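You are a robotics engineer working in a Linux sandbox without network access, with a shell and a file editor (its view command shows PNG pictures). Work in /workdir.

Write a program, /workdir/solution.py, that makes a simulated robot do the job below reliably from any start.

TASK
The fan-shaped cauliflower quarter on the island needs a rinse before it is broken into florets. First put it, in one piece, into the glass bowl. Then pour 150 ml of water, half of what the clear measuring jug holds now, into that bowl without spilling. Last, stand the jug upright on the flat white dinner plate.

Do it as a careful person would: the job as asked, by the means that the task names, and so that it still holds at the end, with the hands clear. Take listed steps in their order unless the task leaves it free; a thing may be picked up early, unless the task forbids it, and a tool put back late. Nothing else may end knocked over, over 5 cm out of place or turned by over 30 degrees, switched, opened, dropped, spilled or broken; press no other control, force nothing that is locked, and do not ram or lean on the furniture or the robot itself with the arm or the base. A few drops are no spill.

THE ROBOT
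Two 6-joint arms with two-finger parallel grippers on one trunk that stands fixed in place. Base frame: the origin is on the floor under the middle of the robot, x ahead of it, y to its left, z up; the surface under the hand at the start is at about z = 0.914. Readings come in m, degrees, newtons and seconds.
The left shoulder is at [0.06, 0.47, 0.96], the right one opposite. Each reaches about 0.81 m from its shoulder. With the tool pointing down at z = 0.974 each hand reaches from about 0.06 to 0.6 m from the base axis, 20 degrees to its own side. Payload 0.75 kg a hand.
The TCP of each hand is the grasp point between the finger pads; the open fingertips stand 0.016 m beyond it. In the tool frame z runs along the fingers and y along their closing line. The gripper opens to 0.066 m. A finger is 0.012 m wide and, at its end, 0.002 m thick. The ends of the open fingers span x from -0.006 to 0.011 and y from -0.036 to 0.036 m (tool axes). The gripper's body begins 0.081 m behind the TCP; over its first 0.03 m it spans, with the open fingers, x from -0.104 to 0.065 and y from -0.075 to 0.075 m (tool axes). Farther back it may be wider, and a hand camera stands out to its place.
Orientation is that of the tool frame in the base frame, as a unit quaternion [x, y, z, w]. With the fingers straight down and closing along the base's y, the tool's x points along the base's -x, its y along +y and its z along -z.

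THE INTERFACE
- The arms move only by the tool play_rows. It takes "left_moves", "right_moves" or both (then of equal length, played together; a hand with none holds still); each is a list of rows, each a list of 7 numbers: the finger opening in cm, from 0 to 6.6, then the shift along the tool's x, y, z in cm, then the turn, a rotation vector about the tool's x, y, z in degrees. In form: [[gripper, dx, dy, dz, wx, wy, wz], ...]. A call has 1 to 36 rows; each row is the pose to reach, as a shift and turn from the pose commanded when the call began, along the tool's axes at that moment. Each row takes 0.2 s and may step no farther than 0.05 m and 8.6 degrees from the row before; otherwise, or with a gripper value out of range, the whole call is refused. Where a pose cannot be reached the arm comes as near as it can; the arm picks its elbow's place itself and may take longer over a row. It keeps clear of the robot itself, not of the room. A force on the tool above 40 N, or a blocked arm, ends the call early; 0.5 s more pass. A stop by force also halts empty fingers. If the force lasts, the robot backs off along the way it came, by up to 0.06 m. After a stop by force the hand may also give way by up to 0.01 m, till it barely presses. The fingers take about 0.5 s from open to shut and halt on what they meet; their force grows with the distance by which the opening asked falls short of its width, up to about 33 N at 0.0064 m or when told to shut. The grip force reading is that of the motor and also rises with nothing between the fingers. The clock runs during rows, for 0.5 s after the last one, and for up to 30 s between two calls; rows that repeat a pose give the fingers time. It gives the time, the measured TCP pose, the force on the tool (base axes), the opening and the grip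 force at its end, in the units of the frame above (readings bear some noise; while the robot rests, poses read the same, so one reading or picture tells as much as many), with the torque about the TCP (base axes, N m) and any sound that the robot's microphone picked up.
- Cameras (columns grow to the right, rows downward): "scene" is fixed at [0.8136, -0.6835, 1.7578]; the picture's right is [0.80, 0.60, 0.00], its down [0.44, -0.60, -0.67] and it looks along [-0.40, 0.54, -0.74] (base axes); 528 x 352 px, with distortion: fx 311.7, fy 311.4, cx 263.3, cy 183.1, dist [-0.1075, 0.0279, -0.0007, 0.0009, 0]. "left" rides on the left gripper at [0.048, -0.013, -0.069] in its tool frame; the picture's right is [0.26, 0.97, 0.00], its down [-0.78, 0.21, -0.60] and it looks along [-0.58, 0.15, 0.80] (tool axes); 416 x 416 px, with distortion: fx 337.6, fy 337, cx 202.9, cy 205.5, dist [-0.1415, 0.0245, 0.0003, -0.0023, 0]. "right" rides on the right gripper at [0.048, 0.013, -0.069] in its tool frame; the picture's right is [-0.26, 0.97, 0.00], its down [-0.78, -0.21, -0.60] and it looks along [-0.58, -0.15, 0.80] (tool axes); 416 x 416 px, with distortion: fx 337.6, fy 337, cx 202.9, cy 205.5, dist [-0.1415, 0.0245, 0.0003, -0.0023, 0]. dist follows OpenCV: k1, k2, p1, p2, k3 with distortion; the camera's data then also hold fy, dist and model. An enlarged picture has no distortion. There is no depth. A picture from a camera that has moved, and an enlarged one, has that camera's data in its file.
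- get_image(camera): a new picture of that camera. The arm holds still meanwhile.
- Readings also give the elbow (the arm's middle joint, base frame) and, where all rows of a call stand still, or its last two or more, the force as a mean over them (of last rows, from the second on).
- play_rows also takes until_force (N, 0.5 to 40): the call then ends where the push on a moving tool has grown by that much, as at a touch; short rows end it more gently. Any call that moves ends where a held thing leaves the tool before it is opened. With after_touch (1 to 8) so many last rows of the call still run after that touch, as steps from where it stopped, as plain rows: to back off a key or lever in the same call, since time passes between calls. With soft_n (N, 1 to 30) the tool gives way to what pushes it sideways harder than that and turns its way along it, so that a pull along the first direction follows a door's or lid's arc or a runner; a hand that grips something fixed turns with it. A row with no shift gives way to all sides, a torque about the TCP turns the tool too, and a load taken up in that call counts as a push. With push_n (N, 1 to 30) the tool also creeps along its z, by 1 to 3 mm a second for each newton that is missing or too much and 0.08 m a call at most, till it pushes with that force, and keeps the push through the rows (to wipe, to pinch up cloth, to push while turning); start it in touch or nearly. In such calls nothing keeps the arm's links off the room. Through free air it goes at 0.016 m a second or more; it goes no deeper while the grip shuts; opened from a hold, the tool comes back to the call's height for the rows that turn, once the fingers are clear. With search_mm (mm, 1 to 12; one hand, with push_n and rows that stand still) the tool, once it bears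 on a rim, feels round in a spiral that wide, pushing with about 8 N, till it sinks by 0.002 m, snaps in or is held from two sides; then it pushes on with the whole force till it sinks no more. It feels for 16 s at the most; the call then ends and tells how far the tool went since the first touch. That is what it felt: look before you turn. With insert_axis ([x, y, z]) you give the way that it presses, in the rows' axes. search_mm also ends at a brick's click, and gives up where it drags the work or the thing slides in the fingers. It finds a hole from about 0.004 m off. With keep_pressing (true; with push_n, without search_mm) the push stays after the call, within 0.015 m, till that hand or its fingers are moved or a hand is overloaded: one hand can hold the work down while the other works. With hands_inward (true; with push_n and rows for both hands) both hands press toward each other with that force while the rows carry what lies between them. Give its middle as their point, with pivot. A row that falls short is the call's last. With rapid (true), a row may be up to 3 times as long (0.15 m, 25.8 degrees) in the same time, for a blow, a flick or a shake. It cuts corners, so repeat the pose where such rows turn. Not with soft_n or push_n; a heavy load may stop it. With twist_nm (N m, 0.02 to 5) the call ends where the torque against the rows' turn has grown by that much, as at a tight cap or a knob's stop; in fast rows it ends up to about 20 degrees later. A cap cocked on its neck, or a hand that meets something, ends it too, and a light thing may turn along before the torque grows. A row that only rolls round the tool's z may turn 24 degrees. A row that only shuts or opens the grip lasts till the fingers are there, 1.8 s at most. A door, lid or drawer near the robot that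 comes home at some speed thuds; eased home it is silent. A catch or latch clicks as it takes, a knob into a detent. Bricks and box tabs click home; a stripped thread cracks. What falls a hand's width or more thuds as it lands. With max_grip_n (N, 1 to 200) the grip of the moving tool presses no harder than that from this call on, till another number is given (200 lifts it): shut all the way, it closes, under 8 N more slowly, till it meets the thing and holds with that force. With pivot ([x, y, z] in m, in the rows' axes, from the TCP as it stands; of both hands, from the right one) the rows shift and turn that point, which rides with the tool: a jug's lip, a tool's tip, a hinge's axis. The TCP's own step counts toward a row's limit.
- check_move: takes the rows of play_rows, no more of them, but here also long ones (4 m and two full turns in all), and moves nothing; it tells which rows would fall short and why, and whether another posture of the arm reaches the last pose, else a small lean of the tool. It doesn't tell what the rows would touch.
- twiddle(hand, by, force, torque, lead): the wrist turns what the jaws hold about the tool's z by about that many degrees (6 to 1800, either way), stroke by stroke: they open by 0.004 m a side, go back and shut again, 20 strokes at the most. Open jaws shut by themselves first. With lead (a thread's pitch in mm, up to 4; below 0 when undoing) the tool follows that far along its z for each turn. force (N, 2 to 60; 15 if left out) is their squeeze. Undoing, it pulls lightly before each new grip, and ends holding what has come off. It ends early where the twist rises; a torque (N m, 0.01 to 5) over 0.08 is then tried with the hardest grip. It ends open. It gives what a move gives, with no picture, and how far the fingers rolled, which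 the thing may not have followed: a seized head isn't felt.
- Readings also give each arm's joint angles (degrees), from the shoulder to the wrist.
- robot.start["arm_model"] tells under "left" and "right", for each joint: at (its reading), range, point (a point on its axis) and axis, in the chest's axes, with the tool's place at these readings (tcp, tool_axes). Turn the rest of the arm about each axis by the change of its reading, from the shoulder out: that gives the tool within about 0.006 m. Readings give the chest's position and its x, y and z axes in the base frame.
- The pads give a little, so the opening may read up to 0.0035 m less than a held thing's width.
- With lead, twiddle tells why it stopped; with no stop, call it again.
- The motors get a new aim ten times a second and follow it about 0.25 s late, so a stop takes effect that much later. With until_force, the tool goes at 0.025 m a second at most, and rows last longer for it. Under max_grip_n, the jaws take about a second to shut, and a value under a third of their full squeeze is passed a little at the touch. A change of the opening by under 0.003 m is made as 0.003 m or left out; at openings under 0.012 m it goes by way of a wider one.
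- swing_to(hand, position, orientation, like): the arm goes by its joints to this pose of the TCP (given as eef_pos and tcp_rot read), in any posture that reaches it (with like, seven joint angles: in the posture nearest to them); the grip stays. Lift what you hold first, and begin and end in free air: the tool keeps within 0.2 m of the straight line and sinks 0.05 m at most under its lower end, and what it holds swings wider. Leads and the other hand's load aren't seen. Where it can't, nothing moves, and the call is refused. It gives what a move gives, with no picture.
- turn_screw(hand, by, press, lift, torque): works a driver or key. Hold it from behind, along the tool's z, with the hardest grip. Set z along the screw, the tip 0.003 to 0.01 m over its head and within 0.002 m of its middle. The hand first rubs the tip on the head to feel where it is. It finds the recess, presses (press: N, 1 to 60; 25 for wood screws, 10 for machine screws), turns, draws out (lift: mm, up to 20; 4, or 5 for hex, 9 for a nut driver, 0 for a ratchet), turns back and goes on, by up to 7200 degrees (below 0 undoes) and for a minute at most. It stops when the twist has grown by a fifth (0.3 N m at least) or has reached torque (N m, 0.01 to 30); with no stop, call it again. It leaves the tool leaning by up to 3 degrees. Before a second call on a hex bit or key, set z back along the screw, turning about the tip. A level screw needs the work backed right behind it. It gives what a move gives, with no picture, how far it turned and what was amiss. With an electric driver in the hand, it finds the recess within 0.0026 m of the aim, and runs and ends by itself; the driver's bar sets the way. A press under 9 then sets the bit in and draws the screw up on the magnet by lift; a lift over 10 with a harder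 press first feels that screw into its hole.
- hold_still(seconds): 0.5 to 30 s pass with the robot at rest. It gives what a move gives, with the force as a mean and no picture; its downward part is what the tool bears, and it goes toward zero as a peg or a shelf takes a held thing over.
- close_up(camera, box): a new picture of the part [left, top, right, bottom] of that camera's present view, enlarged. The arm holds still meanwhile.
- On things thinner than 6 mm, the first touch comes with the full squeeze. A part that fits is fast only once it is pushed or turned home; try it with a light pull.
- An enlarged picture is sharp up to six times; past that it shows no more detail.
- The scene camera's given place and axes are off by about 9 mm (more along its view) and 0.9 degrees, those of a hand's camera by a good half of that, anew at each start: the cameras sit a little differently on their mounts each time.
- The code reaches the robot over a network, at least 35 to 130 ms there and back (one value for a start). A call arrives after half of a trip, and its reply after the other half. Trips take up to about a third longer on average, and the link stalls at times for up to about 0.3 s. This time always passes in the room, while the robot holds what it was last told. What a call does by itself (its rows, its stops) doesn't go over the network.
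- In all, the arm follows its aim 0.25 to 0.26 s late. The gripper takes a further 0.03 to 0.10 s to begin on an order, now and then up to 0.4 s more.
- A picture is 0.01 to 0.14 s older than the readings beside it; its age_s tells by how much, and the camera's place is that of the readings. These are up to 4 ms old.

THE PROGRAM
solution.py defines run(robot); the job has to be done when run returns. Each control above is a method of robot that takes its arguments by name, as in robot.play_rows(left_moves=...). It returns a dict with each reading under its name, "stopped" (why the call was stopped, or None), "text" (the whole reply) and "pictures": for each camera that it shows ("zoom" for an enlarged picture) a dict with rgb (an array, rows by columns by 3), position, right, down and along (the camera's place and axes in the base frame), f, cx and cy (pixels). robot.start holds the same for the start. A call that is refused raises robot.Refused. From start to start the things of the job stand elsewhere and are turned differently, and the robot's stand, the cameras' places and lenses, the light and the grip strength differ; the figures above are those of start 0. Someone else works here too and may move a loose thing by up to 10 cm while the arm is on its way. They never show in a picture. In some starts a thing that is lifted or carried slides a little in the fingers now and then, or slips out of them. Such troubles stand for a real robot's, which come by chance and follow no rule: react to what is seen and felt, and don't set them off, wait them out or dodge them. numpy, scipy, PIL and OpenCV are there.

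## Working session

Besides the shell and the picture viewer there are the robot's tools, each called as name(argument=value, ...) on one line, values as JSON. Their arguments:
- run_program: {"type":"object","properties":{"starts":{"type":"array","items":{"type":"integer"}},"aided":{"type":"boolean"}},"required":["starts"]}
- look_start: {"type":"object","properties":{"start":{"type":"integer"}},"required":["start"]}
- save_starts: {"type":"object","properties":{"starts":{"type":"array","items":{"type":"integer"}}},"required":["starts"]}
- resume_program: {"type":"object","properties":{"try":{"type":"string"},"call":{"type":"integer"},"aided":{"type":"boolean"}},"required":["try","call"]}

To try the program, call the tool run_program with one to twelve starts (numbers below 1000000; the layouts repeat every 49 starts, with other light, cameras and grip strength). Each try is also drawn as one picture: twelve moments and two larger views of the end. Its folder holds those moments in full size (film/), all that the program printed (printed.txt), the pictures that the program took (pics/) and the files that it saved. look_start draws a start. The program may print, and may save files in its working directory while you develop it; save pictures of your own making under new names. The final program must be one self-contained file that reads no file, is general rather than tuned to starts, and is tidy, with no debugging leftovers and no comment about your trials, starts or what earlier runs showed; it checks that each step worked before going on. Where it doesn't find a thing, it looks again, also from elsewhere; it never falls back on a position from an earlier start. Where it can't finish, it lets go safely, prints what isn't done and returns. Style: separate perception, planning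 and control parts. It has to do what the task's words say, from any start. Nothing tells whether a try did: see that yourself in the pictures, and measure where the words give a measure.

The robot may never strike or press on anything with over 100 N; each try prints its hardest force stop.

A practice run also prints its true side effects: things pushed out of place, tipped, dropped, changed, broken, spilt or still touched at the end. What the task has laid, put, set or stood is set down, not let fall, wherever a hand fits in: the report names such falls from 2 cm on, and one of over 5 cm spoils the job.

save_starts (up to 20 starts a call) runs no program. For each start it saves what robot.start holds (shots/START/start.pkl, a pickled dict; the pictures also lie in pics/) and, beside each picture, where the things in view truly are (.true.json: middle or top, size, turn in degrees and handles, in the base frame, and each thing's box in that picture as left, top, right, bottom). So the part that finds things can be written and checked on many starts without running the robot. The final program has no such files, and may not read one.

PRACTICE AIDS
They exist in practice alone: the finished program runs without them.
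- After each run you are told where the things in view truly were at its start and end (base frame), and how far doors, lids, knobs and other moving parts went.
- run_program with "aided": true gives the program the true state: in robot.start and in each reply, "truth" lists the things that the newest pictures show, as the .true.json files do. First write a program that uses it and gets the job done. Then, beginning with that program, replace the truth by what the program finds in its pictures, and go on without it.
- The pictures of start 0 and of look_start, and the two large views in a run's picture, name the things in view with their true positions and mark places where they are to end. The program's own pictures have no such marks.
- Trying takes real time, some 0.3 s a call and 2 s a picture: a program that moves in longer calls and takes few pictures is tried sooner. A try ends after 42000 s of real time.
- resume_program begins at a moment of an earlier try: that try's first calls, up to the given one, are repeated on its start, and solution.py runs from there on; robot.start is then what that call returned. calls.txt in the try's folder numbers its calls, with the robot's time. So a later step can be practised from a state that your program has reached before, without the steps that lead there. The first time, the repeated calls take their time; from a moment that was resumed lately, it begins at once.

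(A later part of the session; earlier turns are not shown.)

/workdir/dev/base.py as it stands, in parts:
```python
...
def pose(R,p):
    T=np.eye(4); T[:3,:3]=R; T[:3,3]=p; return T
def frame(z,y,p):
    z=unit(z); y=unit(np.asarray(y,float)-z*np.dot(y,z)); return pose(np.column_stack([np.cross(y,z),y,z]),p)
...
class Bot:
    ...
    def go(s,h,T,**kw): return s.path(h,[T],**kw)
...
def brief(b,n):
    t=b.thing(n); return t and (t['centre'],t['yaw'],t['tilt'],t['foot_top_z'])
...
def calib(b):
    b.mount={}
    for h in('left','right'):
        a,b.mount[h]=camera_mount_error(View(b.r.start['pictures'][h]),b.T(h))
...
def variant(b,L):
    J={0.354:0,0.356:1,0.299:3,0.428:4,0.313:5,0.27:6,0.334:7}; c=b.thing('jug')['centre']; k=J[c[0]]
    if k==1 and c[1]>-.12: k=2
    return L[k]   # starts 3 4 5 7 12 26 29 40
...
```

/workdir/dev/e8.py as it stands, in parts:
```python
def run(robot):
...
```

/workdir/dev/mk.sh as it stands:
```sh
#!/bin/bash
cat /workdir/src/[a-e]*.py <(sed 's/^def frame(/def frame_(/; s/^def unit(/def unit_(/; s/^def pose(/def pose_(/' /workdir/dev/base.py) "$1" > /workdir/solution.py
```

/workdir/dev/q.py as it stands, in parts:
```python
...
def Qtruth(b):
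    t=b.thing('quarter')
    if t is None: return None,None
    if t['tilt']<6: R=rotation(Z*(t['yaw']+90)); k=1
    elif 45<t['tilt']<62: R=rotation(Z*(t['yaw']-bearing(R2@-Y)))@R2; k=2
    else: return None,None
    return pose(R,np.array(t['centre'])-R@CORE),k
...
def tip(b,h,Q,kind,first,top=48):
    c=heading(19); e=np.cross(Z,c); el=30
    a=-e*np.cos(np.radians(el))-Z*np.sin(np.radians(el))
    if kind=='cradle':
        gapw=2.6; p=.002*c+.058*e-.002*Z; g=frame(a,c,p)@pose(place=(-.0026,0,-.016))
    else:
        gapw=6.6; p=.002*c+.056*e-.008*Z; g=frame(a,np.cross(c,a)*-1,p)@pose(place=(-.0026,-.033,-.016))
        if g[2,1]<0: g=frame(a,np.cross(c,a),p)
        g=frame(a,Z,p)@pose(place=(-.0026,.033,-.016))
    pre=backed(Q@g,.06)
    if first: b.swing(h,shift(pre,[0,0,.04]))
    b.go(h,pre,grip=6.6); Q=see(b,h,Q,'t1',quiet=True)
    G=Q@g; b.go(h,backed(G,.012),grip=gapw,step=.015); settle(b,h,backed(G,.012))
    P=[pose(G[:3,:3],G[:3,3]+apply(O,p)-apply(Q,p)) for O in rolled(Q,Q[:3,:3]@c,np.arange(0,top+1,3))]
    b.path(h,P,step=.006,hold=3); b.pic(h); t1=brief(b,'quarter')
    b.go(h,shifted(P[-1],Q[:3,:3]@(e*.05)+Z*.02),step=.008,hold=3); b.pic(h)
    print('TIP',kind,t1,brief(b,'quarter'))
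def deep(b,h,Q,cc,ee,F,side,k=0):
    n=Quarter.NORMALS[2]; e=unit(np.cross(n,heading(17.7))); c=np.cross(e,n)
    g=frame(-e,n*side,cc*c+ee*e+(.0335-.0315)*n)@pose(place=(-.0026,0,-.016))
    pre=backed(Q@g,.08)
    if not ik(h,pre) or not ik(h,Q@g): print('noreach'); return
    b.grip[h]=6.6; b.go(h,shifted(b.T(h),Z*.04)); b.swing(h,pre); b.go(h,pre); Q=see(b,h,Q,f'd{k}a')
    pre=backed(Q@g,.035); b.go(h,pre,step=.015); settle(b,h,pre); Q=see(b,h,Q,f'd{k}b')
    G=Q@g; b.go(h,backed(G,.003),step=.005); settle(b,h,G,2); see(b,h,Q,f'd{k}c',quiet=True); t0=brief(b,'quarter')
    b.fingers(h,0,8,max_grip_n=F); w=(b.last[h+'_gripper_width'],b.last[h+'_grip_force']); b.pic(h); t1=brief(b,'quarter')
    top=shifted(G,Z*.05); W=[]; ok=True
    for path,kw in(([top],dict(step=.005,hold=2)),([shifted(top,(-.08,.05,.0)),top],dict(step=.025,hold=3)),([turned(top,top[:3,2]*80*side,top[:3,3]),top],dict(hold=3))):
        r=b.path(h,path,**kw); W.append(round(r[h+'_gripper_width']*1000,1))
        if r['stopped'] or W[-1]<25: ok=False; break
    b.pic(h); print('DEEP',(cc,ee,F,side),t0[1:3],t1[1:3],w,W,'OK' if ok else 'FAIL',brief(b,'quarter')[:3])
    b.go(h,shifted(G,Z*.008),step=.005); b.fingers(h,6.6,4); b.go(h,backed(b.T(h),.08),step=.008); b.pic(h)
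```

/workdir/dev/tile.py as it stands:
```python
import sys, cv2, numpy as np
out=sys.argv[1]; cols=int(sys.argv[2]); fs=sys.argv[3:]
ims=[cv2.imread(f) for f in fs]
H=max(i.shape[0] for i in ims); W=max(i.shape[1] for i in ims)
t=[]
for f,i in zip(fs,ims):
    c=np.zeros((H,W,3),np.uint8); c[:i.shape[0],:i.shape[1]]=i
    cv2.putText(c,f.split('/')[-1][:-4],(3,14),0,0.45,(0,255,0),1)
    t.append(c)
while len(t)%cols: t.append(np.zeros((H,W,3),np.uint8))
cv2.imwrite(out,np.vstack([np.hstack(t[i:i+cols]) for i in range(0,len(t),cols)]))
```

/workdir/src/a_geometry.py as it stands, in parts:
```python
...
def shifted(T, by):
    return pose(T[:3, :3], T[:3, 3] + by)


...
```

run_program(starts=[3,4,5,7,12,26,29,40], aided=true)

```text
start 3: the program ran to its end; ended at 46 s after 29 calls; force stops 0; side effects: none; picture: runs/013_start3/film.png
truly, at the start (base frame, m): cored cauliflower quarter middle [0.456, 0.281, 0.976], turned -90.0 degrees; glass bowl middle [0.409, 0.115, 0.961], turned -90.0 degrees; measuring jug middle [0.354, -0.115, 0.986], turned -64.0 degrees; dinner plate middle [0.36, -0.37, 0.926], turned -90.0 degrees; cauliflower floret middle [0.43, 0.331, 0.968], turned -90.0 degrees; cauliflower floret middle [0.415, 0.306, 0.947], turned -90.0 degrees; cauliflower floret middle [0.419, 0.266, 0.943], turned -90.0 degrees; cauliflower floret middle [0.437, 0.247, 0.954], turned -90.0 degrees; cauliflower floret middle [0.475, 0.279, 0.942], turned -90.0 degrees; cauliflower floret middle [0.485, 0.263, 0.968], turned -90.0 degrees
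truly, at the end (base frame, m): cored cauliflower quarter middle [0.423, 0.282, 0.976], turned -82.0 degrees; glass bowl middle [0.409, 0.115, 0.961], turned -90.0 degrees; measuring jug middle [0.354, -0.115, 0.986], turned -64.0 degrees; dinner plate middle [0.36, -0.37, 0.926], turned -90.0 degrees; cauliflower floret middle [0.39, 0.328, 0.968], turned -82.0 degrees; cauliflower floret middle [0.455, 0.269, 0.968], turned -82.0 degrees; cauliflower floret middle [0.423, 0.317, 0.947], turned -82.0 degrees; cauliflower floret middle [0.379, 0.302, 0.947], turned -82.0 degrees; cauliflower floret middle [0.409, 0.246, 0.954], turned -82.0 degrees; cauliflower floret middle [0.443, 0.283, 0.942], turned -82.0 degrees; cauliflower floret middle [0.388, 0.262, 0.943], turned -82.0 degrees
TIP cradle ([0.476, 0.226, 0.967], -100.0, 53, [0.92, 1.014]) ([0.476, 0.226, 0.967], -100.0, 53, [0.92, 1.014])
d0a 0.47 [-3.3  0.4  1.6] [-1.1  1.7  1.3]
d0b 0.41 [ 0.1 -0.8 -0.5] [-0.   0.   0.1]
STOP stopped in row 11 (left hand): the held thing left the tool; the comma
DEEP (-0.008, 0.03, 7, 1) (-101.0, 53) (-102.0, 55) (0.0609, 6.9) [29.7, 5.9] FAIL ([0.432, 0.278, 0.976], -86.0, 2)

start 4: the program ran to its end; ended at 49 s after 30 calls; force stops 0; side effects: none; picture: runs/013_start4/film.png
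truly, at the start (base frame, m): cored cauliflower quarter middle [0.456, 0.281, 0.976], turned -90.0 degrees; glass bowl middle [0.369, 0.095, 0.961], turned 97.0 degrees; measuring jug middle [0.356, -0.133, 0.986], turned -92.0 degrees; dinner plate middle [0.36, -0.37, 0.926], turned -90.0 degrees; cauliflower floret middle [0.43, 0.331, 0.968], turned -90.0 degrees; cauliflower floret middle [0.415, 0.306, 0.947], turned -90.0 degrees; cauliflower floret middle [0.419, 0.266, 0.943], turned -90.0 degrees; cauliflower floret middle [0.437, 0.247, 0.954], turned -90.0 degrees; cauliflower floret middle [0.485, 0.263, 0.968], turned -90.0 degrees
truly, at the end (base frame, m): cored cauliflower quarter middle [0.474, 0.223, 0.967], turned -74.0 degrees; glass bowl middle [0.369, 0.095, 0.961], turned 97.0 degrees; measuring jug middle [0.356, -0.133, 0.986], turned -92.0 degrees; dinner plate middle [0.36, -0.37, 0.926], turned -90.0 degrees; cauliflower floret middle [0.44, 0.245, 1.007], turned -74.0 degrees; cauliflower floret middle [0.455, 0.263, 0.974], turned -74.0 degrees; cauliflower floret middle [0.421, 0.232, 0.98], turned -74.0 degrees; cauliflower floret middle [0.47, 0.251, 0.94], turned -75.0 degrees; cauliflower floret middle [0.429, 0.21, 0.946], turned -74.0 degrees; cauliflower floret middle [0.496, 0.232, 0.94], turned -75.0 degrees; cauliflower floret middle [0.453, 0.203, 0.933], turned -74.0 degrees
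TIP cradle ([0.477, 0.227, 0.967], -99.0, 53, [0.92, 1.014]) ([0.477, 0.227, 0.967], -99.0, 53, [0.92, 1.014])
d0a 0.59 [-1.6  0.6 -2.9] [ 1.1 -2.  -2. ]
d0b 0.55 [-0.1 -0.5  0.3] [-0.1 -0.6  0.1]
STOP stopped in row 4 (left hand): the held thing left the tool; the comman
DEEP (-0.008, 0.03, 7, -1) (-99.0, 53) (-99.0, 53) (0.0646, 4.4) [32.3, 8.6] FAIL ([0.474, 0.232, 0.967], -91.0, 53)

start 5: the program ran to its end; ended at 47 s after 30 calls; force stops 0; side effects: floret a5 came off; floret a6 came off; floret a7 came off; picture: runs/013_start5/film.png
truly, at the start (base frame, m): cored cauliflower quarter middle [0.456, 0.281, 0.976], turned -90.0 degrees; glass bowl middle [0.434, 0.086, 0.961], turned 96.0 degrees; measuring jug middle [0.356, -0.109, 0.986], turned 2.0 degrees; dinner plate middle [0.36, -0.37, 0.926], turned -90.0 degrees; cauliflower floret middle [0.43, 0.331, 0.968], turned -90.0 degrees; cauliflower floret middle [0.415, 0.306, 0.947], turned -90.0 degrees; cauliflower floret middle [0.46, 0.316, 0.947], turned -90.0 degrees; cauliflower floret middle [0.419, 0.266, 0.943], turned -90.0 degrees; cauliflower floret middle [0.437, 0.247, 0.954], turned -90.0 degrees; cauliflower floret middle [0.475, 0.279, 0.942], turned -90.0 degrees; cauliflower floret middle [0.485, 0.263, 0.968], turned -90.0 degrees
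truly, at the end (base frame, m): cored cauliflower quarter middle [0.471, 0.236, 0.958], turned -96.0 degrees; glass bowl middle [0.369, 0.077, 0.961], turned 97.0 degrees; measuring jug middle [0.356, -0.109, 0.986], turned 2.0 degrees; dinner plate middle [0.36, -0.37, 0.926], turned -90.0 degrees; cauliflower floret middle [0.45, 0.286, 0.977], turned -96.0 degrees; cauliflower floret middle [0.424, 0.266, 0.962], turned -96.0 degrees; cauliflower floret middle [0.461, 0.345, 0.937], turned -110.0 degrees; cauliflower floret middle [0.465, 0.279, 0.933], turned -100.0 degrees; cauliflower floret middle [0.421, 0.228, 0.947], turned -96.0 degrees; cauliflower floret middle [0.441, 0.208, 0.942], turned -96.0 degrees; cauliflower floret middle [0.493, 0.227, 0.928], turned -136.0 degrees
TIP cradle ([0.477, 0.226, 0.967], -98.0, 53, [0.92, 1.014]) ([0.477, 0.226, 0.967], -98.0, 53, [0.92, 1.014])
d0a 0.45 [-3.7 -0.2  3.3] [-1.8 -0.2  0.1]
d0b 0.39 [ 0.8 -0.3 -1. ] [ 0.1 -0.   0.2]
DEEP (-0.012, 0.024, 7, 1) (-99.0, 55) (-96.0, 56) (0.0544, 7.4) [28.1, 24.3] FAIL ([0.467, 0.23, 0.98], -121.0, 73)

start 7: the program ran to its end; ended at 46 s after 30 calls; force stops 0; side effects: floret a2 was pushed out of place; floret a1 was pushed out of place; floret a1 came off; floret a2 came off; floret a5 came off; picture: runs/013_start7/film.png
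truly, at the start (base frame, m): cored cauliflower quarter middle [0.456, 0.281, 0.976], turned -90.0 degrees; glass bowl middle [0.409, 0.115, 0.961], turned -90.0 degrees; measuring jug middle [0.299, -0.109, 0.986], turned -37.0 degrees; dinner plate middle [0.36, -0.37, 0.926], turned -90.0 degrees; cauliflower floret middle [0.43, 0.331, 0.968], turned -90.0 degrees; cauliflower floret middle [0.415, 0.306, 0.947], turned -90.0 degrees; cauliflower floret middle [0.46, 0.316, 0.947], turned -90.0 degrees; cauliflower floret middle [0.437, 0.247, 0.954], turned -90.0 degrees; cauliflower floret middle [0.475, 0.279, 0.942], turned -90.0 degrees; cauliflower floret middle [0.485, 0.263, 0.968], turned -90.0 degrees; cauliflower crumb middle [0.654, -0.327, 0.994], turned -90.0 degrees
truly, at the end (base frame, m): cored cauliflower quarter middle [0.49, 0.216, 0.962], turned -110.0 degrees; glass bowl middle [0.409, 0.115, 0.961], turned -90.0 degrees; measuring jug middle [0.299, -0.109, 0.986], turned -37.0 degrees; dinner plate middle [0.36, -0.37, 0.926], turned -90.0 degrees; cauliflower floret middle [0.435, 0.346, 0.933], turned 111.0 degrees; cauliflower floret middle [0.439, 0.221, 0.952], turned -110.0 degrees; cauliflower floret middle [0.489, 0.248, 0.94], turned -110.0 degrees; cauliflower floret middle [0.474, 0.393, 0.937], turned -127.0 degrees; cauliflower floret middle [0.457, 0.209, 0.933], turned -110.0 degrees; cauliflower floret middle [0.507, 0.223, 0.932], turned -110.0 degrees; cauliflower leaf middle [0.433, 0.206, 0.926], turned -110.0 degrees; cauliflower floret middle [0.298, 0.291, 0.933], turned -116.0 degrees; cauliflower crumb middle [0.654, -0.327, 0.994], turned -90.0 degrees
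TIP cradle ([0.479, 0.227, 0.967], -96.0, 53, [0.92, 1.014]) ([0.479, 0.227, 0.967], -96.0, 53, [0.92, 1.014])
d0a 0.56 [-4.6 -2.1 -1.9] [-0.1 -0.2 -3. ]
d0b 0.56 [2.  0.7 0.1] [-0.2 -0.7  0.7]
DEEP (-0.004, 0.034, 7, -1) (-96.0, 53) (-95.0, 53) (0.0622, 7.2) [28.1, 0.0] FAIL ([0.479, 0.226, 0.967], -93.0, 53)

start 12: the program ran to its end; ended at 37 s after 28 calls; force stops 0; side effects: none; picture: runs/013_start12/film.png
truly, at the start (base frame, m): cored cauliflower quarter middle [0.456, 0.281, 0.976], turned -90.0 degrees; glass bowl middle [0.409, 0.115, 0.961], turned -90.0 degrees; measuring jug middle [0.428, -0.078, 0.986], turned 10.0 degrees; dinner plate middle [0.36, -0.37, 0.926], turned -90.0 degrees; cauliflower floret middle [0.43, 0.331, 0.968], turned -90.0 degrees; cauliflower floret middle [0.415, 0.306, 0.947], turned -90.0 degrees; cauliflower floret middle [0.46, 0.316, 0.947], turned -90.0 degrees; cauliflower floret middle [0.419, 0.266, 0.943], turned -90.0 degrees; cauliflower floret middle [0.437, 0.247, 0.954], turned -90.0 degrees; cauliflower floret middle [0.475, 0.279, 0.942], turned -90.0 degrees; cauliflower floret middle [0.485, 0.263, 0.968], turned -90.0 degrees
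truly, at the end (base frame, m): cored cauliflower quarter middle [0.492, 0.228, 0.967], turned -88.0 degrees; glass bowl middle [0.409, 0.115, 0.961], turned -90.0 degrees; measuring jug middle [0.428, -0.078, 0.986], turned 10.0 degrees; dinner plate middle [0.36, -0.37, 0.926], turned -90.0 degrees; cauliflower floret middle [0.463, 0.257, 1.007], turned -88.0 degrees; cauliflower floret middle [0.442, 0.249, 0.98], turned -88.0 degrees; cauliflower floret middle [0.482, 0.271, 0.974], turned -88.0 degrees; cauliflower floret middle [0.444, 0.226, 0.946], turned -88.0 degrees; cauliflower floret middle [0.494, 0.256, 0.94], turned -88.0 degrees; cauliflower floret middle [0.467, 0.213, 0.933], turned -88.0 degrees; cauliflower floret middle [0.515, 0.231, 0.94], turned -88.0 degrees
TIP finger ([0.476, 0.24, 0.971], -91.0, 43, [0.927, 1.015]) ([0.479, 0.229, 0.967], -94.0, 53, [0.92, 1.014])
d0a 0.54 [-7.2  0.7 -9. ] [ 2.   1.4 -2.3]
d0b 0.54 [ 2.1 -1.7  1.1] [-0.1 -0.2 -0. ]
STOP stopped in row 5 (left hand): the held thing left the tool; the comman
DEEP (-0.012, 0.018, 7, -1) (-96.0, 56) (-93.0, 54) (0.0581, 4.4) [46.5] FAIL ([0.492, 0.234, 0.968], -83.0, 53)

start 26: the program ran to its end; ended at 16 s after 10 calls; force stops 0; side effects: none; picture: runs/013_start26/film.png
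truly, at the start (base frame, m): cored cauliflower quarter middle [0.456, 0.281, 0.976], turned -90.0 degrees; glass bowl middle [0.409, 0.115, 0.961], turned -90.0 degrees; measuring jug middle [0.313, -0.098, 0.986], turned 30.0 degrees; dinner plate middle [0.342, -0.342, 0.926], turned -180.0 degrees; cauliflower floret middle [0.43, 0.331, 0.968], turned -90.0 degrees; cauliflower floret middle [0.415, 0.306, 0.947], turned -90.0 degrees; cauliflower floret middle [0.46, 0.316, 0.947], turned -90.0 degrees; cauliflower floret middle [0.419, 0.266, 0.943], turned -90.0 degrees; cauliflower floret middle [0.437, 0.247, 0.954], turned -90.0 degrees; cauliflower floret middle [0.475, 0.279, 0.942], turned -90.0 degrees; cauliflower floret middle [0.485, 0.263, 0.968], turned -90.0 degrees; cauliflower crumb middle [0.654, -0.327, 0.994], turned -90.0 degrees
truly, at the end (base frame, m): cored cauliflower quarter middle [0.458, 0.279, 0.976], turned -90.0 degrees; glass bowl middle [0.409, 0.115, 0.961], turned -90.0 degrees; measuring jug middle [0.313, -0.098, 0.986], turned 30.0 degrees; dinner plate middle [0.342, -0.342, 0.926], turned -180.0 degrees; cauliflower floret middle [0.431, 0.329, 0.968], turned -90.0 degrees; cauliflower floret middle [0.417, 0.304, 0.947], turned -90.0 degrees; cauliflower floret middle [0.462, 0.313, 0.947], turned -90.0 degrees; cauliflower floret middle [0.487, 0.261, 0.968], turned -90.0 degrees; cauliflower floret middle [0.421, 0.263, 0.943], turned -90.0 degrees; cauliflower floret middle [0.477, 0.277, 0.942], turned -90.0 degrees; cauliflower floret middle [0.44, 0.245, 0.954], turned -90.0 degrees; cauliflower crumb middle [0.654, -0.327, 0.994], turned -90.0 degrees
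TIP finger ([0.474, 0.241, 0.972], -95.0, 41, [0.929, 1.015]) ([0.458, 0.279, 0.976], -90.0, 0, [0.959, 0.992])

start 29: the program ran to its end; ended at 53 s after 30 calls; force stops 0; side effects: none; picture: runs/013_start29/film.png
truly, at the start (base frame, m): cored cauliflower quarter middle [0.456, 0.281, 0.976], turned -90.0 degrees; glass bowl middle [0.409, 0.115, 0.961], turned -90.0 degrees; measuring jug middle [0.27, -0.122, 0.986], turned 104.0 degrees; dinner plate middle [0.36, -0.37, 0.926], turned -90.0 degrees; cauliflower floret middle [0.43, 0.331, 0.968], turned -90.0 degrees; cauliflower floret middle [0.415, 0.306, 0.947], turned -90.0 degrees; cauliflower floret middle [0.419, 0.266, 0.943], turned -90.0 degrees; cauliflower floret middle [0.437, 0.247, 0.954], turned -90.0 degrees; cauliflower floret middle [0.485, 0.263, 0.968], turned -90.0 degrees; cauliflower crumb middle [0.654, -0.327, 0.994], turned -90.0 degrees
truly, at the end (base frame, m): cored cauliflower quarter middle [0.432, 0.32, 0.976], turned -87.0 degrees; glass bowl middle [0.336, 0.164, 0.961], turned -106.0 degrees; measuring jug middle [0.27, -0.122, 0.986], turned 104.0 degrees; dinner plate middle [0.36, -0.37, 0.926], turned -90.0 degrees; cauliflower floret middle [0.462, 0.303, 0.968], turned -87.0 degrees; cauliflower floret middle [0.415, 0.285, 0.954], turned -87.0 degrees; cauliflower floret middle [0.404, 0.369, 0.968], turned -87.0 degrees; cauliflower floret middle [0.396, 0.303, 0.943], turned -87.0 degrees; cauliflower floret middle [0.39, 0.343, 0.947], turned -87.0 degrees; cauliflower floret middle [0.435, 0.355, 0.947], turned -87.0 degrees; cauliflower leaf middle [0.397, 0.273, 0.943], turned -87.0 degrees
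TIP finger ([0.478, 0.23, 0.968], -98.0, 51, [0.922, 1.014]) ([0.478, 0.226, 0.967], -98.0, 53, [0.92, 1.014])
d0a 0.41 [4.4 1.6 7. ] [-2.3 -2.1 -1.1]
d0b 0.36 [-0.5  1.1 -1.2] [-2.1  1.4  1.4]
STOP stopped in row 3 (left hand): the held thing left the tool; the comman
DEEP (-0.016, 0.02, 7, 1) (-99.0, 54) (-95.0, 54) (0.0594, 5.3) [31.6, 27.0, 2.4] FAIL ([0.459, 0.23, 0.964], -115.0, 62)

start 40: the program ran to its end; ended at 50 s after 29 calls; force stops 0; side effects: none; picture: runs/013_start40/film.png
truly, at the start (base frame, m): cored cauliflower quarter middle [0.456, 0.281, 0.976], turned -90.0 degrees; glass bowl middle [0.446, 0.094, 0.961], turned 87.0 degrees; measuring jug middle [0.334, -0.128, 0.986], turned -168.0 degrees; dinner plate middle [0.36, -0.37, 0.926], turned -90.0 degrees; cauliflower floret middle [0.43, 0.331, 0.968], turned -90.0 degrees; cauliflower floret middle [0.415, 0.306, 0.947], turned -90.0 degrees; cauliflower floret middle [0.419, 0.266, 0.943], turned -90.0 degrees; cauliflower floret middle [0.437, 0.247, 0.954], turned -90.0 degrees; cauliflower floret middle [0.475, 0.279, 0.942], turned -90.0 degrees; cauliflower floret middle [0.485, 0.263, 0.968], turned -90.0 degrees
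truly, at the end (base frame, m): cored cauliflower quarter middle [0.466, 0.22, 0.967], turned -95.0 degrees; glass bowl middle [0.446, 0.094, 0.961], turned 87.0 degrees; measuring jug middle [0.334, -0.128, 0.986], turned -168.0 degrees; dinner plate middle [0.36, -0.37, 0.926], turned -90.0 degrees; cauliflower floret middle [0.442, 0.252, 1.007], turned -95.0 degrees; cauliflower floret middle [0.462, 0.264, 0.974], turned -95.0 degrees; cauliflower floret middle [0.419, 0.247, 0.98], turned -95.0 degrees; cauliflower floret middle [0.419, 0.224, 0.946], turned -95.0 degrees; cauliflower floret middle [0.49, 0.22, 0.94], turned -95.0 degrees; cauliflower floret middle [0.439, 0.208, 0.933], turned -95.0 degrees
TIP finger ([0.477, 0.227, 0.967], -99.0, 53, [0.92, 1.014]) ([0.477, 0.227, 0.967], -99.0, 53, [0.92, 1.014])
d0a 0.52 [-6.8 -0.4 -4.4] [ 0.4  2.  -0.5]
d0b 0.52 [ 2.  -0.8  0.4] [-0.1 -0.3 -0. ]
STOP stopped in row 4 (left hand): the held thing left the tool; the comman
DEEP (-0.008, 0.03, 10, -1) (-99.0, 53) (-98.0, 53) (0.0631, 8.1) [30.9, 0.0] FAIL ([0.445, 0.246, 0.967], -94.0, 53)
```

```bash
cd /workdir; python3 - <<'E'
import glob,subprocess
fs=[]
for s in (3,4,5,12):
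    L=sorted(glob.glob(f'runs/013_start{s}/pics/*_left.png'))
    fs+=[f'runs/013_start{s}/d0b.png',L[-4],L[-3],L[-2]]
subprocess.run(['python3','dev/tile.py','view/a.png','4']+fs)
E
```

```text
(no output)
```

View /workdir/view/a.png

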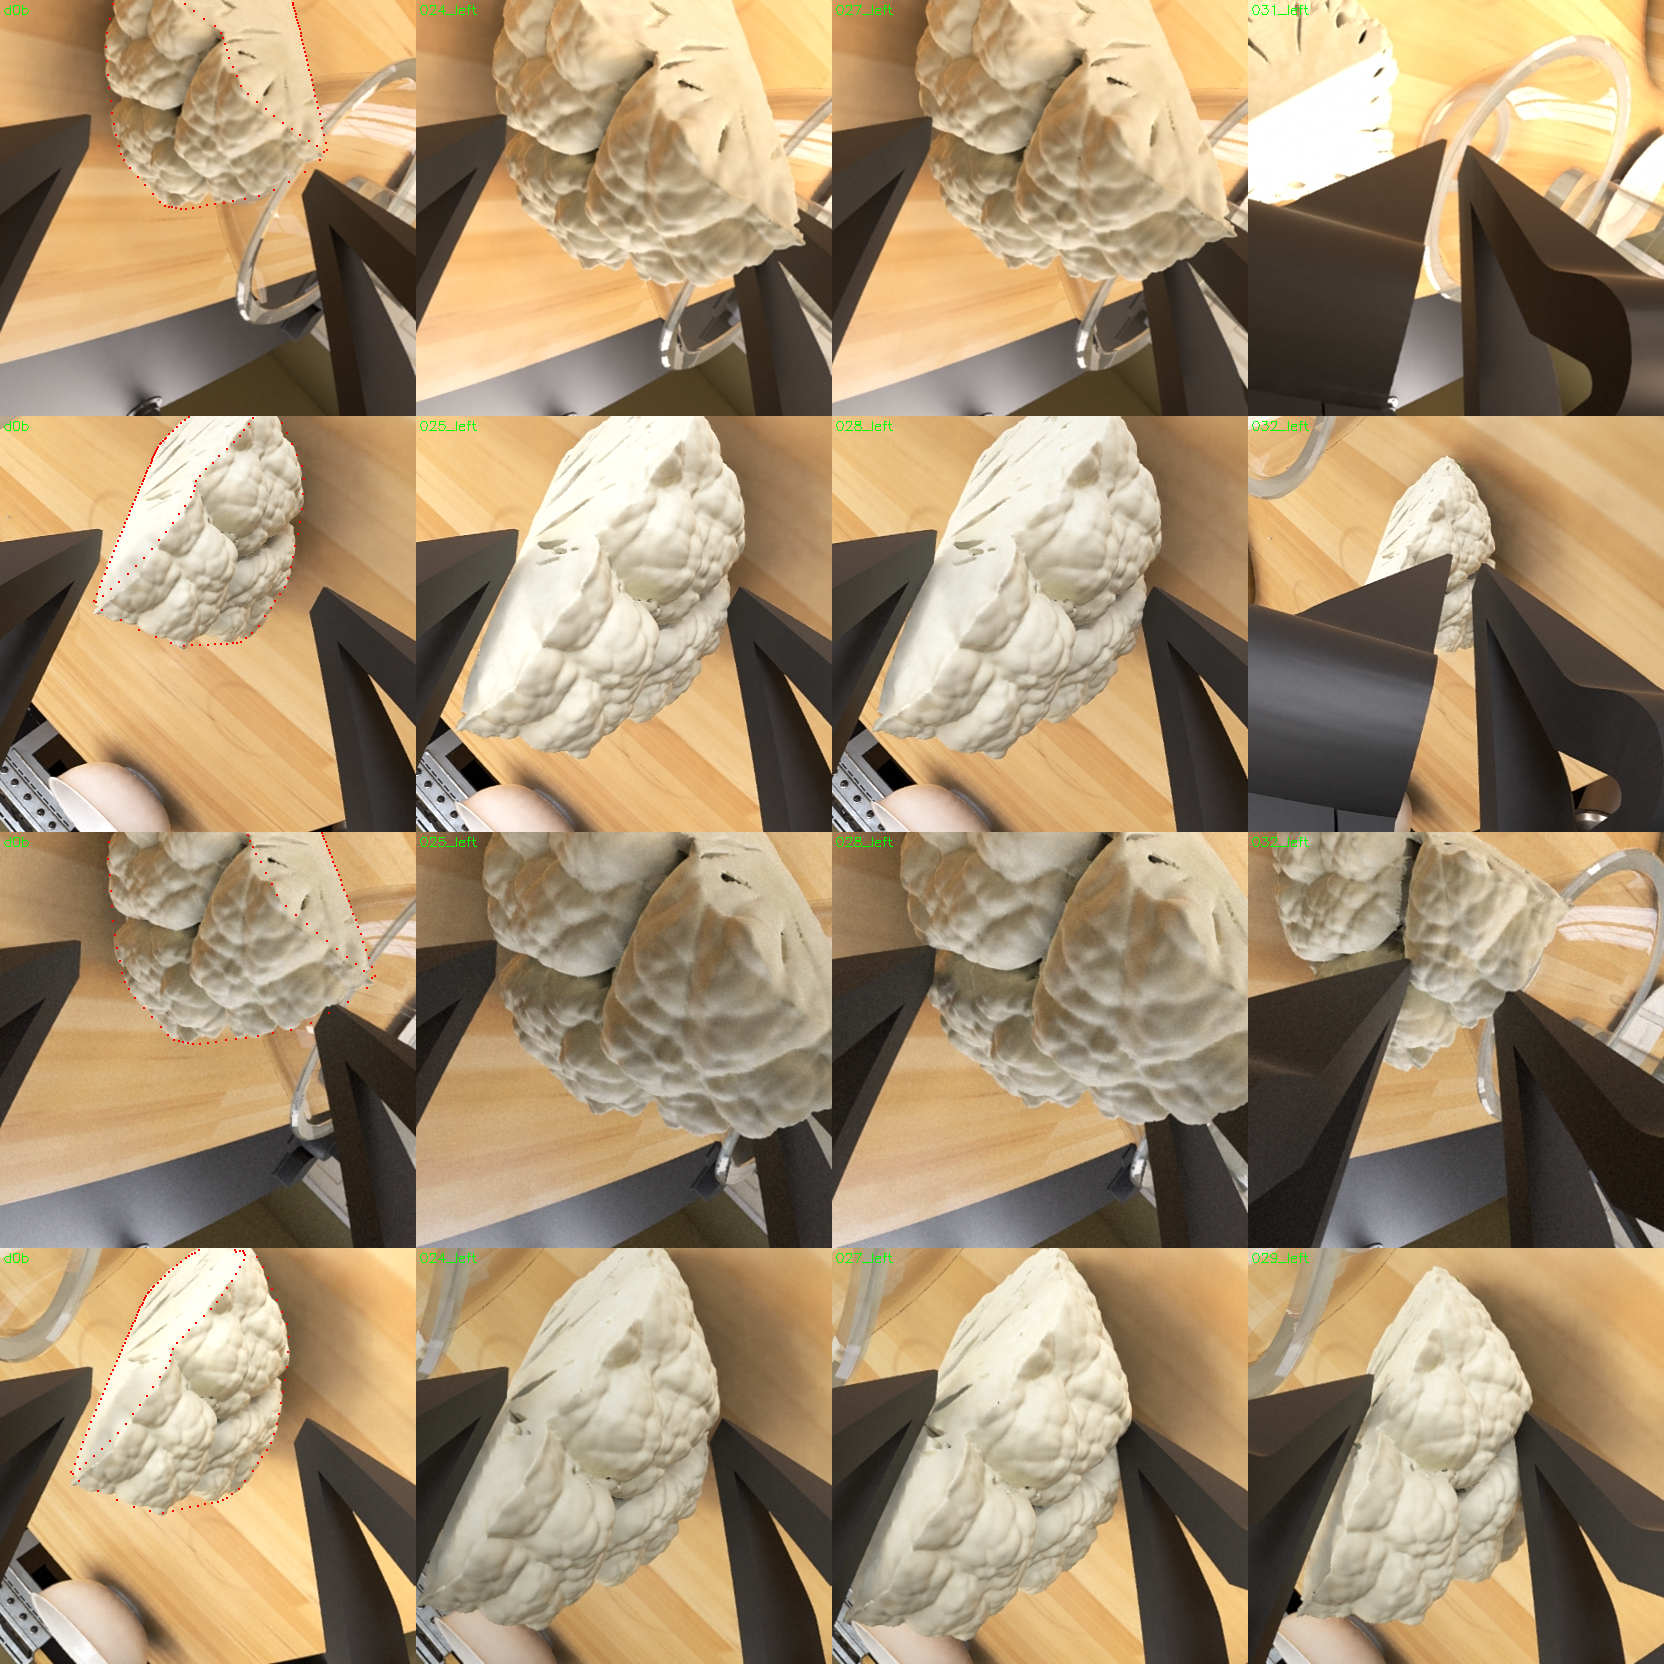

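```bash
cd /workdir; python3 - <<'E'
s=open('dev/q.py').read()
s=s.replace("def deep(b,h,Q,cc,ee,F,side,k=0):","def deep(b,h,Q,t,cc,ee,F,side,k=0):")
s=s.replace("g=frame(-e,n*side,cc*c+ee*e+(.0335-.0315)*n)@pose(place=(-.0026,0,-.016))","m=n*np.cos(np.radians(t))+c*np.sin(np.radians(t)); g=frame(-e,m*side,cc*c+ee*e-.0295*n+.033*m)@pose(place=(-.0026,0,-.016))")
s=s.replace("print('DEEP',(cc,ee,F,side)","print('DEEP',(t,cc,ee,F,side)")
s=s.replace("print('TIP',kind,t1,brief(b,'quarter'))","print('TIP',t1[2],brief(b,'quarter')[2])").replace("f'd{k}a')","f'd{k}a',quiet=True)").replace("f'd{k}b')","f'd{k}b',quiet=True)")
s=s.replace("r['stopped'] or W[-1]<25","r['stopped'] or W[-1]<45")
s=s.replace("    b.go(h,shifted(G,Z*.008),step=.005); b.fingers","    if ok: b.go(h,shifted(G,Z*.008),step=.005)\n    b.fingers")
open('dev/q.py','w').write(s)
E
cat > dev/e8.py <<'E'
def run(robot):
    b=Bot(robot); h='left'; calib(b)
    V=variant(b,[(7,-.013,.010,6,-1),(7,-.013,.018,6,-1),(7,-.010,.010,6,-1),(7,-.016,.010,6,-1),(12,-.013,.010,6,-1),(7,-.013,.002,6,-1),(7,-.013,.010,4,-1),(7,-.013,.010,9,-1)])
    Q,p=Qtruth(b)
    if p==1: tip(b,h,Q,'cradle',True); Q,p=Qtruth(b)
    if p==2: deep(b,h,Q,*V)
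E
cat dev/q.py dev/e8.py > /tmp/e.py; dev/mk.sh /tmp/e.py
```

```text
(no output)
```

run_program(starts=[3,4,5,7,12,26,29,40], aided=true)

```text
start 3: the program ran to its end; ended at 46 s after 30 calls; force stops 0; side effects: floret a4 was pushed out of place; floret a4 came off; picture: runs/014_start3/film.png
truly, at the start (base frame, m): cored cauliflower quarter middle [0.456, 0.281, 0.976], turned -90.0 degrees; glass bowl middle [0.409, 0.115, 0.961], turned -90.0 degrees; measuring jug middle [0.354, -0.115, 0.986], turned -64.0 degrees; dinner plate middle [0.36, -0.37, 0.926], turned -90.0 degrees; cauliflower floret middle [0.43, 0.331, 0.968], turned -90.0 degrees; cauliflower floret middle [0.415, 0.306, 0.947], turned -90.0 degrees; cauliflower floret middle [0.419, 0.266, 0.943], turned -90.0 degrees; cauliflower floret middle [0.437, 0.247, 0.954], turned -90.0 degrees; cauliflower floret middle [0.475, 0.279, 0.942], turned -90.0 degrees; cauliflower floret middle [0.485, 0.263, 0.968], turned -90.0 degrees
truly, at the end (base frame, m): cored cauliflower quarter middle [0.475, 0.219, 0.967], turned -91.0 degrees; glass bowl middle [0.409, 0.115, 0.961], turned -90.0 degrees; measuring jug middle [0.354, -0.115, 0.986], turned -64.0 degrees; dinner plate middle [0.36, -0.37, 0.926], turned -90.0 degrees; cauliflower floret middle [0.449, 0.251, 1.006], turned -91.0 degrees; cauliflower floret middle [0.427, 0.244, 0.979], turned -91.0 degrees; cauliflower floret middle [0.469, 0.264, 0.973], turned -91.0 degrees; cauliflower floret middle [0.428, 0.221, 0.945], turned -91.0 degrees; cauliflower floret middle [0.481, 0.246, 0.94], turned -93.0 degrees; cauliflower floret middle [0.499, 0.221, 0.941], turned -91.0 degrees;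 cauliflower floret middle [0.452, 0.203, 0.934], turned -108.0 degrees
TIP 53 53
DEEP (7, -0.013, 0.01, 6, -1) (-92.0, 48) (-92.0, 48) (0.0661, 8.0) [50.4, 16.1] FAIL ([0.482, 0.215, 0.964], -100.0, 61)

start 4: the program ran to its end; ended at 46 s after 30 calls; force stops 0; side effects: none; picture: runs/014_start4/film.png
truly, at the start (base frame, m): cored cauliflower quarter middle [0.456, 0.281, 0.976], turned -90.0 degrees; glass bowl middle [0.369, 0.095, 0.961], turned 97.0 degrees; measuring jug middle [0.356, -0.133, 0.986], turned -92.0 degrees; dinner plate middle [0.36, -0.37, 0.926], turned -90.0 degrees; cauliflower floret middle [0.43, 0.331, 0.968], turned -90.0 degrees; cauliflower floret middle [0.415, 0.306, 0.947], turned -90.0 degrees; cauliflower floret middle [0.419, 0.266, 0.943], turned -90.0 degrees; cauliflower floret middle [0.437, 0.247, 0.954], turned -90.0 degrees; cauliflower floret middle [0.485, 0.263, 0.968], turned -90.0 degrees
truly, at the end (base frame, m): cored cauliflower quarter middle [0.473, 0.214, 0.967], turned -96.0 degrees; glass bowl middle [0.438, 0.046, 0.961], turned 97.0 degrees; measuring jug middle [0.356, -0.133, 0.986], turned -92.0 degrees; dinner plate middle [0.36, -0.37, 0.926], turned -90.0 degrees; cauliflower floret middle [0.449, 0.248, 1.006], turned -96.0 degrees; cauliflower floret middle [0.426, 0.243, 0.979], turned -96.0 degrees; cauliflower floret middle [0.47, 0.259, 0.973], turned -96.0 degrees; cauliflower floret middle [0.426, 0.219, 0.945], turned -96.0 degrees; cauliflower floret middle [0.481, 0.24, 0.94], turned -97.0 degrees; cauliflower floret middle [0.446, 0.202, 0.933], turned -96.0 degrees
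TIP 53 53
DEEP (7, -0.013, 0.018, 6, -1) (-91.0, 50) (-90.0, 50) (0.0659, 7.4) [49.3, 8.0] FAIL ([0.473, 0.214, 0.966], -96.0, 53)

start 5: the program ran to its end; ended at 43 s after 29 calls; force stops 0; side effects: floret a4 came off; picture: runs/014_start5/film.png
truly, at the start (base frame, m): cored cauliflower quarter middle [0.456, 0.281, 0.976], turned -90.0 degrees; glass bowl middle [0.434, 0.086, 0.961], turned 96.0 degrees; measuring jug middle [0.356, -0.109, 0.986], turned 2.0 degrees; dinner plate middle [0.36, -0.37, 0.926], turned -90.0 degrees; cauliflower floret middle [0.43, 0.331, 0.968], turned -90.0 degrees; cauliflower floret middle [0.415, 0.306, 0.947], turned -90.0 degrees; cauliflower floret middle [0.46, 0.316, 0.947], turned -90.0 degrees; cauliflower floret middle [0.419, 0.266, 0.943], turned -90.0 degrees; cauliflower floret middle [0.437, 0.247, 0.954], turned -90.0 degrees; cauliflower floret middle [0.475, 0.279, 0.942], turned -90.0 degrees; cauliflower floret middle [0.485, 0.263, 0.968], turned -90.0 degrees
truly, at the end (base frame, m): cored cauliflower quarter middle [0.469, 0.25, 0.975], turned -79.0 degrees; glass bowl middle [0.434, 0.086, 0.961], turned 96.0 degrees; measuring jug middle [0.356, -0.109, 0.986], turned 2.0 degrees; dinner plate middle [0.36, -0.37, 0.926], turned -90.0 degrees; cauliflower floret middle [0.433, 0.294, 0.969], turned -79.0 degrees; cauliflower floret middle [0.422, 0.268, 0.949], turned -79.0 degrees; cauliflower floret middle [0.465, 0.285, 0.946], turned -79.0 degrees; cauliflower floret middle [0.501, 0.238, 0.965], turned -79.0 degrees; cauliflower floret middle [0.487, 0.253, 0.941], turned -80.0 degrees; cauliflower floret middle [0.434, 0.228, 0.944], turned -79.0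 degrees; cauliflower floret middle [0.457, 0.212, 0.95], turned -85.0 degrees
TIP 53 53
DEEP (7, -0.01, 0.01, 6, -1) (-90.0, 50) (-87.0, 48) (0.066, 7.3) [43.3] FAIL ([0.487, 0.221, 0.973], -82.0, 36)

start 7: the program ran to its end; ended at 42 s after 29 calls; force stops 0; side effects: none; picture: runs/014_start7/film.png
truly, at the start (base frame, m): cored cauliflower quarter middle [0.456, 0.281, 0.976], turned -90.0 degrees; glass bowl middle [0.409, 0.115, 0.961], turned -90.0 degrees; measuring jug middle [0.299, -0.109, 0.986], turned -37.0 degrees; dinner plate middle [0.36, -0.37, 0.926], turned -90.0 degrees; cauliflower floret middle [0.43, 0.331, 0.968], turned -90.0 degrees; cauliflower floret middle [0.415, 0.306, 0.947], turned -90.0 degrees; cauliflower floret middle [0.46, 0.316, 0.947], turned -90.0 degrees; cauliflower floret middle [0.437, 0.247, 0.954], turned -90.0 degrees; cauliflower floret middle [0.475, 0.279, 0.942], turned -90.0 degrees; cauliflower floret middle [0.485, 0.263, 0.968], turned -90.0 degrees; cauliflower crumb middle [0.654, -0.327, 0.994], turned -90.0 degrees
truly, at the end (base frame, m): cored cauliflower quarter middle [0.485, 0.228, 0.967], turned -73.0 degrees; glass bowl middle [0.409, 0.115, 0.961], turned -90.0 degrees; measuring jug middle [0.299, -0.109, 0.986], turned -37.0 degrees; dinner plate middle [0.36, -0.37, 0.926], turned -90.0 degrees; cauliflower floret middle [0.45, 0.249, 1.007], turned -73.0 degrees; cauliflower floret middle [0.464, 0.268, 0.974], turned -73.0 degrees; cauliflower floret middle [0.431, 0.235, 0.98], turned -73.0 degrees; cauliflower floret middle [0.48, 0.256, 0.94], turned -73.0 degrees; cauliflower floret middle [0.439, 0.214, 0.946], turned -73.0 degrees; cauliflower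 floret middle [0.506, 0.237, 0.94], turned -73.0 degrees; cauliflower floret middle [0.464, 0.207, 0.933], turned -73.0 degrees
TIP 53 53
DEEP (7, -0.016, 0.01, 6, -1) (-94.0, 54) (-94.0, 54) (0.0651, 7.4) [38.5] FAIL ([0.493, 0.231, 0.965], -83.0, 60)

start 12: the program ran to its end; ended at 41 s after 29 calls; force stops 0; side effects: floret a2 was pushed out of place; floret a4 was pushed out of place; floret a2 came off; floret a4 came off; picture: runs/014_start12/film.png
truly, at the start (base frame, m): cored cauliflower quarter middle [0.456, 0.281, 0.976], turned -90.0 degrees; glass bowl middle [0.409, 0.115, 0.961], turned -90.0 degrees; measuring jug middle [0.428, -0.078, 0.986], turned 10.0 degrees; dinner plate middle [0.36, -0.37, 0.926], turned -90.0 degrees; cauliflower floret middle [0.43, 0.331, 0.968], turned -90.0 degrees; cauliflower floret middle [0.415, 0.306, 0.947], turned -90.0 degrees; cauliflower floret middle [0.46, 0.316, 0.947], turned -90.0 degrees; cauliflower floret middle [0.419, 0.266, 0.943], turned -90.0 degrees; cauliflower floret middle [0.437, 0.247, 0.954], turned -90.0 degrees; cauliflower floret middle [0.475, 0.279, 0.942], turned -90.0 degrees; cauliflower floret middle [0.485, 0.263, 0.968], turned -90.0 degrees
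truly, at the end (base frame, m): cored cauliflower quarter middle [0.481, 0.219, 0.967], turned -98.0 degrees; glass bowl middle [0.409, 0.115, 0.961], turned -90.0 degrees; measuring jug middle [0.428, -0.078, 0.986], turned 10.0 degrees; dinner plate middle [0.36, -0.37, 0.926], turned -90.0 degrees; cauliflower floret middle [0.458, 0.254, 1.006], turned -98.0 degrees; cauliflower floret middle [0.479, 0.264, 0.973], turned -98.0 degrees; cauliflower floret middle [0.434, 0.227, 0.945], turned -98.0 degrees; cauliflower floret middle [0.49, 0.245, 0.94], turned -100.0 degrees; cauliflower floret middle [0.39, 0.361, 0.934], turned 52.0 degrees; cauliflower floret middle [0.505, 0.218, 0.941], turned -98.0 degrees; cauliflower floret middle [0.456, 0.207, 0.933], turned -116.0 degrees
TIP 53 53
DEEP (12, -0.013, 0.01, 6, -1) (-98.0, 52) (-100.0, 52) (0.0637, 5.4) [42.0] FAIL ([0.475, 0.225, 0.971], -91.0, 44)

start 26: the program ran to its end; ended at 45 s after 29 calls; force stops 0; side effects: floret a4 came off; floret a5 came off; picture: runs/014_start26/film.png
truly, at the start (base frame, m): cored cauliflower quarter middle [0.456, 0.281, 0.976], turned -90.0 degrees; glass bowl middle [0.409, 0.115, 0.961], turned -90.0 degrees; measuring jug middle [0.313, -0.098, 0.986], turned 30.0 degrees; dinner plate middle [0.342, -0.342, 0.926], turned -180.0 degrees; cauliflower floret middle [0.43, 0.331, 0.968], turned -90.0 degrees; cauliflower floret middle [0.415, 0.306, 0.947], turned -90.0 degrees; cauliflower floret middle [0.46, 0.316, 0.947], turned -90.0 degrees; cauliflower floret middle [0.419, 0.266, 0.943], turned -90.0 degrees; cauliflower floret middle [0.437, 0.247, 0.954], turned -90.0 degrees; cauliflower floret middle [0.475, 0.279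, 0.942], turned -90.0 degrees; cauliflower floret middle [0.485, 0.263, 0.968], turned -90.0 degrees; cauliflower crumb middle [0.654, -0.327, 0.994], turned -90.0 degrees
truly, at the end (base frame, m): cored cauliflower quarter middle [0.457, 0.251, 0.974], turned -68.0 degrees; glass bowl middle [0.409, 0.115, 0.961], turned -90.0 degrees; measuring jug middle [0.313, -0.098, 0.986], turned 30.0 degrees; dinner plate middle [0.342, -0.342, 0.926], turned -180.0 degrees; cauliflower floret middle [0.413, 0.288, 0.974], turned -68.0 degrees; cauliflower floret middle [0.406, 0.261, 0.952], turned -68.0 degrees; cauliflower floret middle [0.49, 0.247, 0.961], turned -68.0 degrees; cauliflower floret middle [0.472, 0.26, 0.94], turned -69.0 degrees; cauliflower floret middle [0.452, 0.214, 0.95], turned -76.0 degrees; cauliflower floret middle [0.425, 0.226, 0.943], turned -68.0 degrees; cauliflower floret middle [0.517, 0.322, 0.929], turned -78.0 degrees; cauliflower crumb middle [0.654, -0.327, 0.994], turned -90.0 degrees
TIP 53 53
DEEP (7, -0.013, 0.002, 6, -1) (-96.0, 50) (-97.0, 49) (0.066, 6.7) [53.9, 17.7] FAIL ([0.457, 0.251, 0.974], -68.0, 9)

start 29: the program ran to its end; ended at 42 s after 29 calls; force stops 0; side effects: none; picture: runs/014_start29/film.png
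truly, at the start (base frame, m): cored cauliflower quarter middle [0.456, 0.281, 0.976], turned -90.0 degrees; glass bowl middle [0.409, 0.115, 0.961], turned -90.0 degrees; measuring jug middle [0.27, -0.122, 0.986], turned 104.0 degrees; dinner plate middle [0.36, -0.37, 0.926], turned -90.0 degrees; cauliflower floret middle [0.43, 0.331, 0.968], turned -90.0 degrees; cauliflower floret middle [0.415, 0.306, 0.947], turned -90.0 degrees; cauliflower floret middle [0.419, 0.266, 0.943], turned -90.0 degrees; cauliflower floret middle [0.437, 0.247, 0.954], turned -90.0 degrees; cauliflower floret middle [0.485, 0.263, 0.968], turned -90.0 degrees; cauliflower crumb middle [0.654, -0.327, 0.994], turned -90.0 degrees
truly, at the end (base frame, m): cored cauliflower quarter middle [0.487, 0.209, 0.967], turned -90.0 degrees; glass bowl middle [0.409, 0.115, 0.961], turned -90.0 degrees; measuring jug middle [0.27, -0.122, 0.986], turned 104.0 degrees; dinner plate middle [0.36, -0.37, 0.926], turned -90.0 degrees; cauliflower floret middle [0.46, 0.242, 1.006], turned -90.0 degrees; cauliflower floret middle [0.439, 0.234, 0.979], turned -90.0 degrees; cauliflower floret middle [0.48, 0.254, 0.973], turned -90.0 degrees; cauliflower floret middle [0.44, 0.211, 0.945], turned -90.0 degrees; cauliflower floret middle [0.493, 0.236, 0.94], turned -93.0 degrees; cauliflower floret middle [0.461, 0.197, 0.932], turned -92.0 degrees
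TIP 53 53
DEEP (7, -0.013, 0.01, 4, -1) (-93.0, 50) (-93.0, 49) (0.0659, 3.2) [43.5] FAIL ([0.483, 0.214, 0.969], -94.0, 46)

start 40: the program ran to its end; ended at 45 s after 30 calls; force stops 0; side effects: none; picture: runs/014_start40/film.png
truly, at the start (base frame, m): cored cauliflower quarter middle [0.456, 0.281, 0.976], turned -90.0 degrees; glass bowl middle [0.446, 0.094, 0.961], turned 87.0 degrees; measuring jug middle [0.334, -0.128, 0.986], turned -168.0 degrees; dinner plate middle [0.36, -0.37, 0.926], turned -90.0 degrees; cauliflower floret middle [0.43, 0.331, 0.968], turned -90.0 degrees; cauliflower floret middle [0.415, 0.306, 0.947], turned -90.0 degrees; cauliflower floret middle [0.419, 0.266, 0.943], turned -90.0 degrees; cauliflower floret middle [0.437, 0.247, 0.954], turned -90.0 degrees; cauliflower floret middle [0.475, 0.279, 0.942], turned -90.0 degrees; cauliflower floret middle [0.485, 0.263, 0.968], turned -90.0 degrees
truly, at the end (base frame, m): cored cauliflower quarter middle [0.47, 0.218, 0.967], turned -95.0 degrees; glass bowl middle [0.446, 0.094, 0.961], turned 87.0 degrees; measuring jug middle [0.334, -0.128, 0.986], turned -168.0 degrees; dinner plate middle [0.36, -0.37, 0.926], turned -90.0 degrees; cauliflower floret middle [0.446, 0.252, 1.006], turned -95.0 degrees; cauliflower floret middle [0.466, 0.263, 0.973], turned -95.0 degrees; cauliflower floret middle [0.423, 0.246, 0.979], turned -95.0 degrees; cauliflower floret middle [0.478, 0.244, 0.94], turned -97.0 degrees; cauliflower floret middle [0.423, 0.223, 0.946], turned -95.0 degrees; cauliflower floret middle [0.494, 0.218, 0.941], turned -95.0 degrees; cauliflower floret middle [0.444, 0.205, 0.934], turned -94.0 degrees
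TIP 44 53
DEEP (7, -0.013, 0.01, 9, -1) (-104.0, 51) (-103.0, 50) (0.0659, 8.7) [51.0, 16.7] FAIL ([0.478, 0.212, 0.963], -108.0, 63)
```

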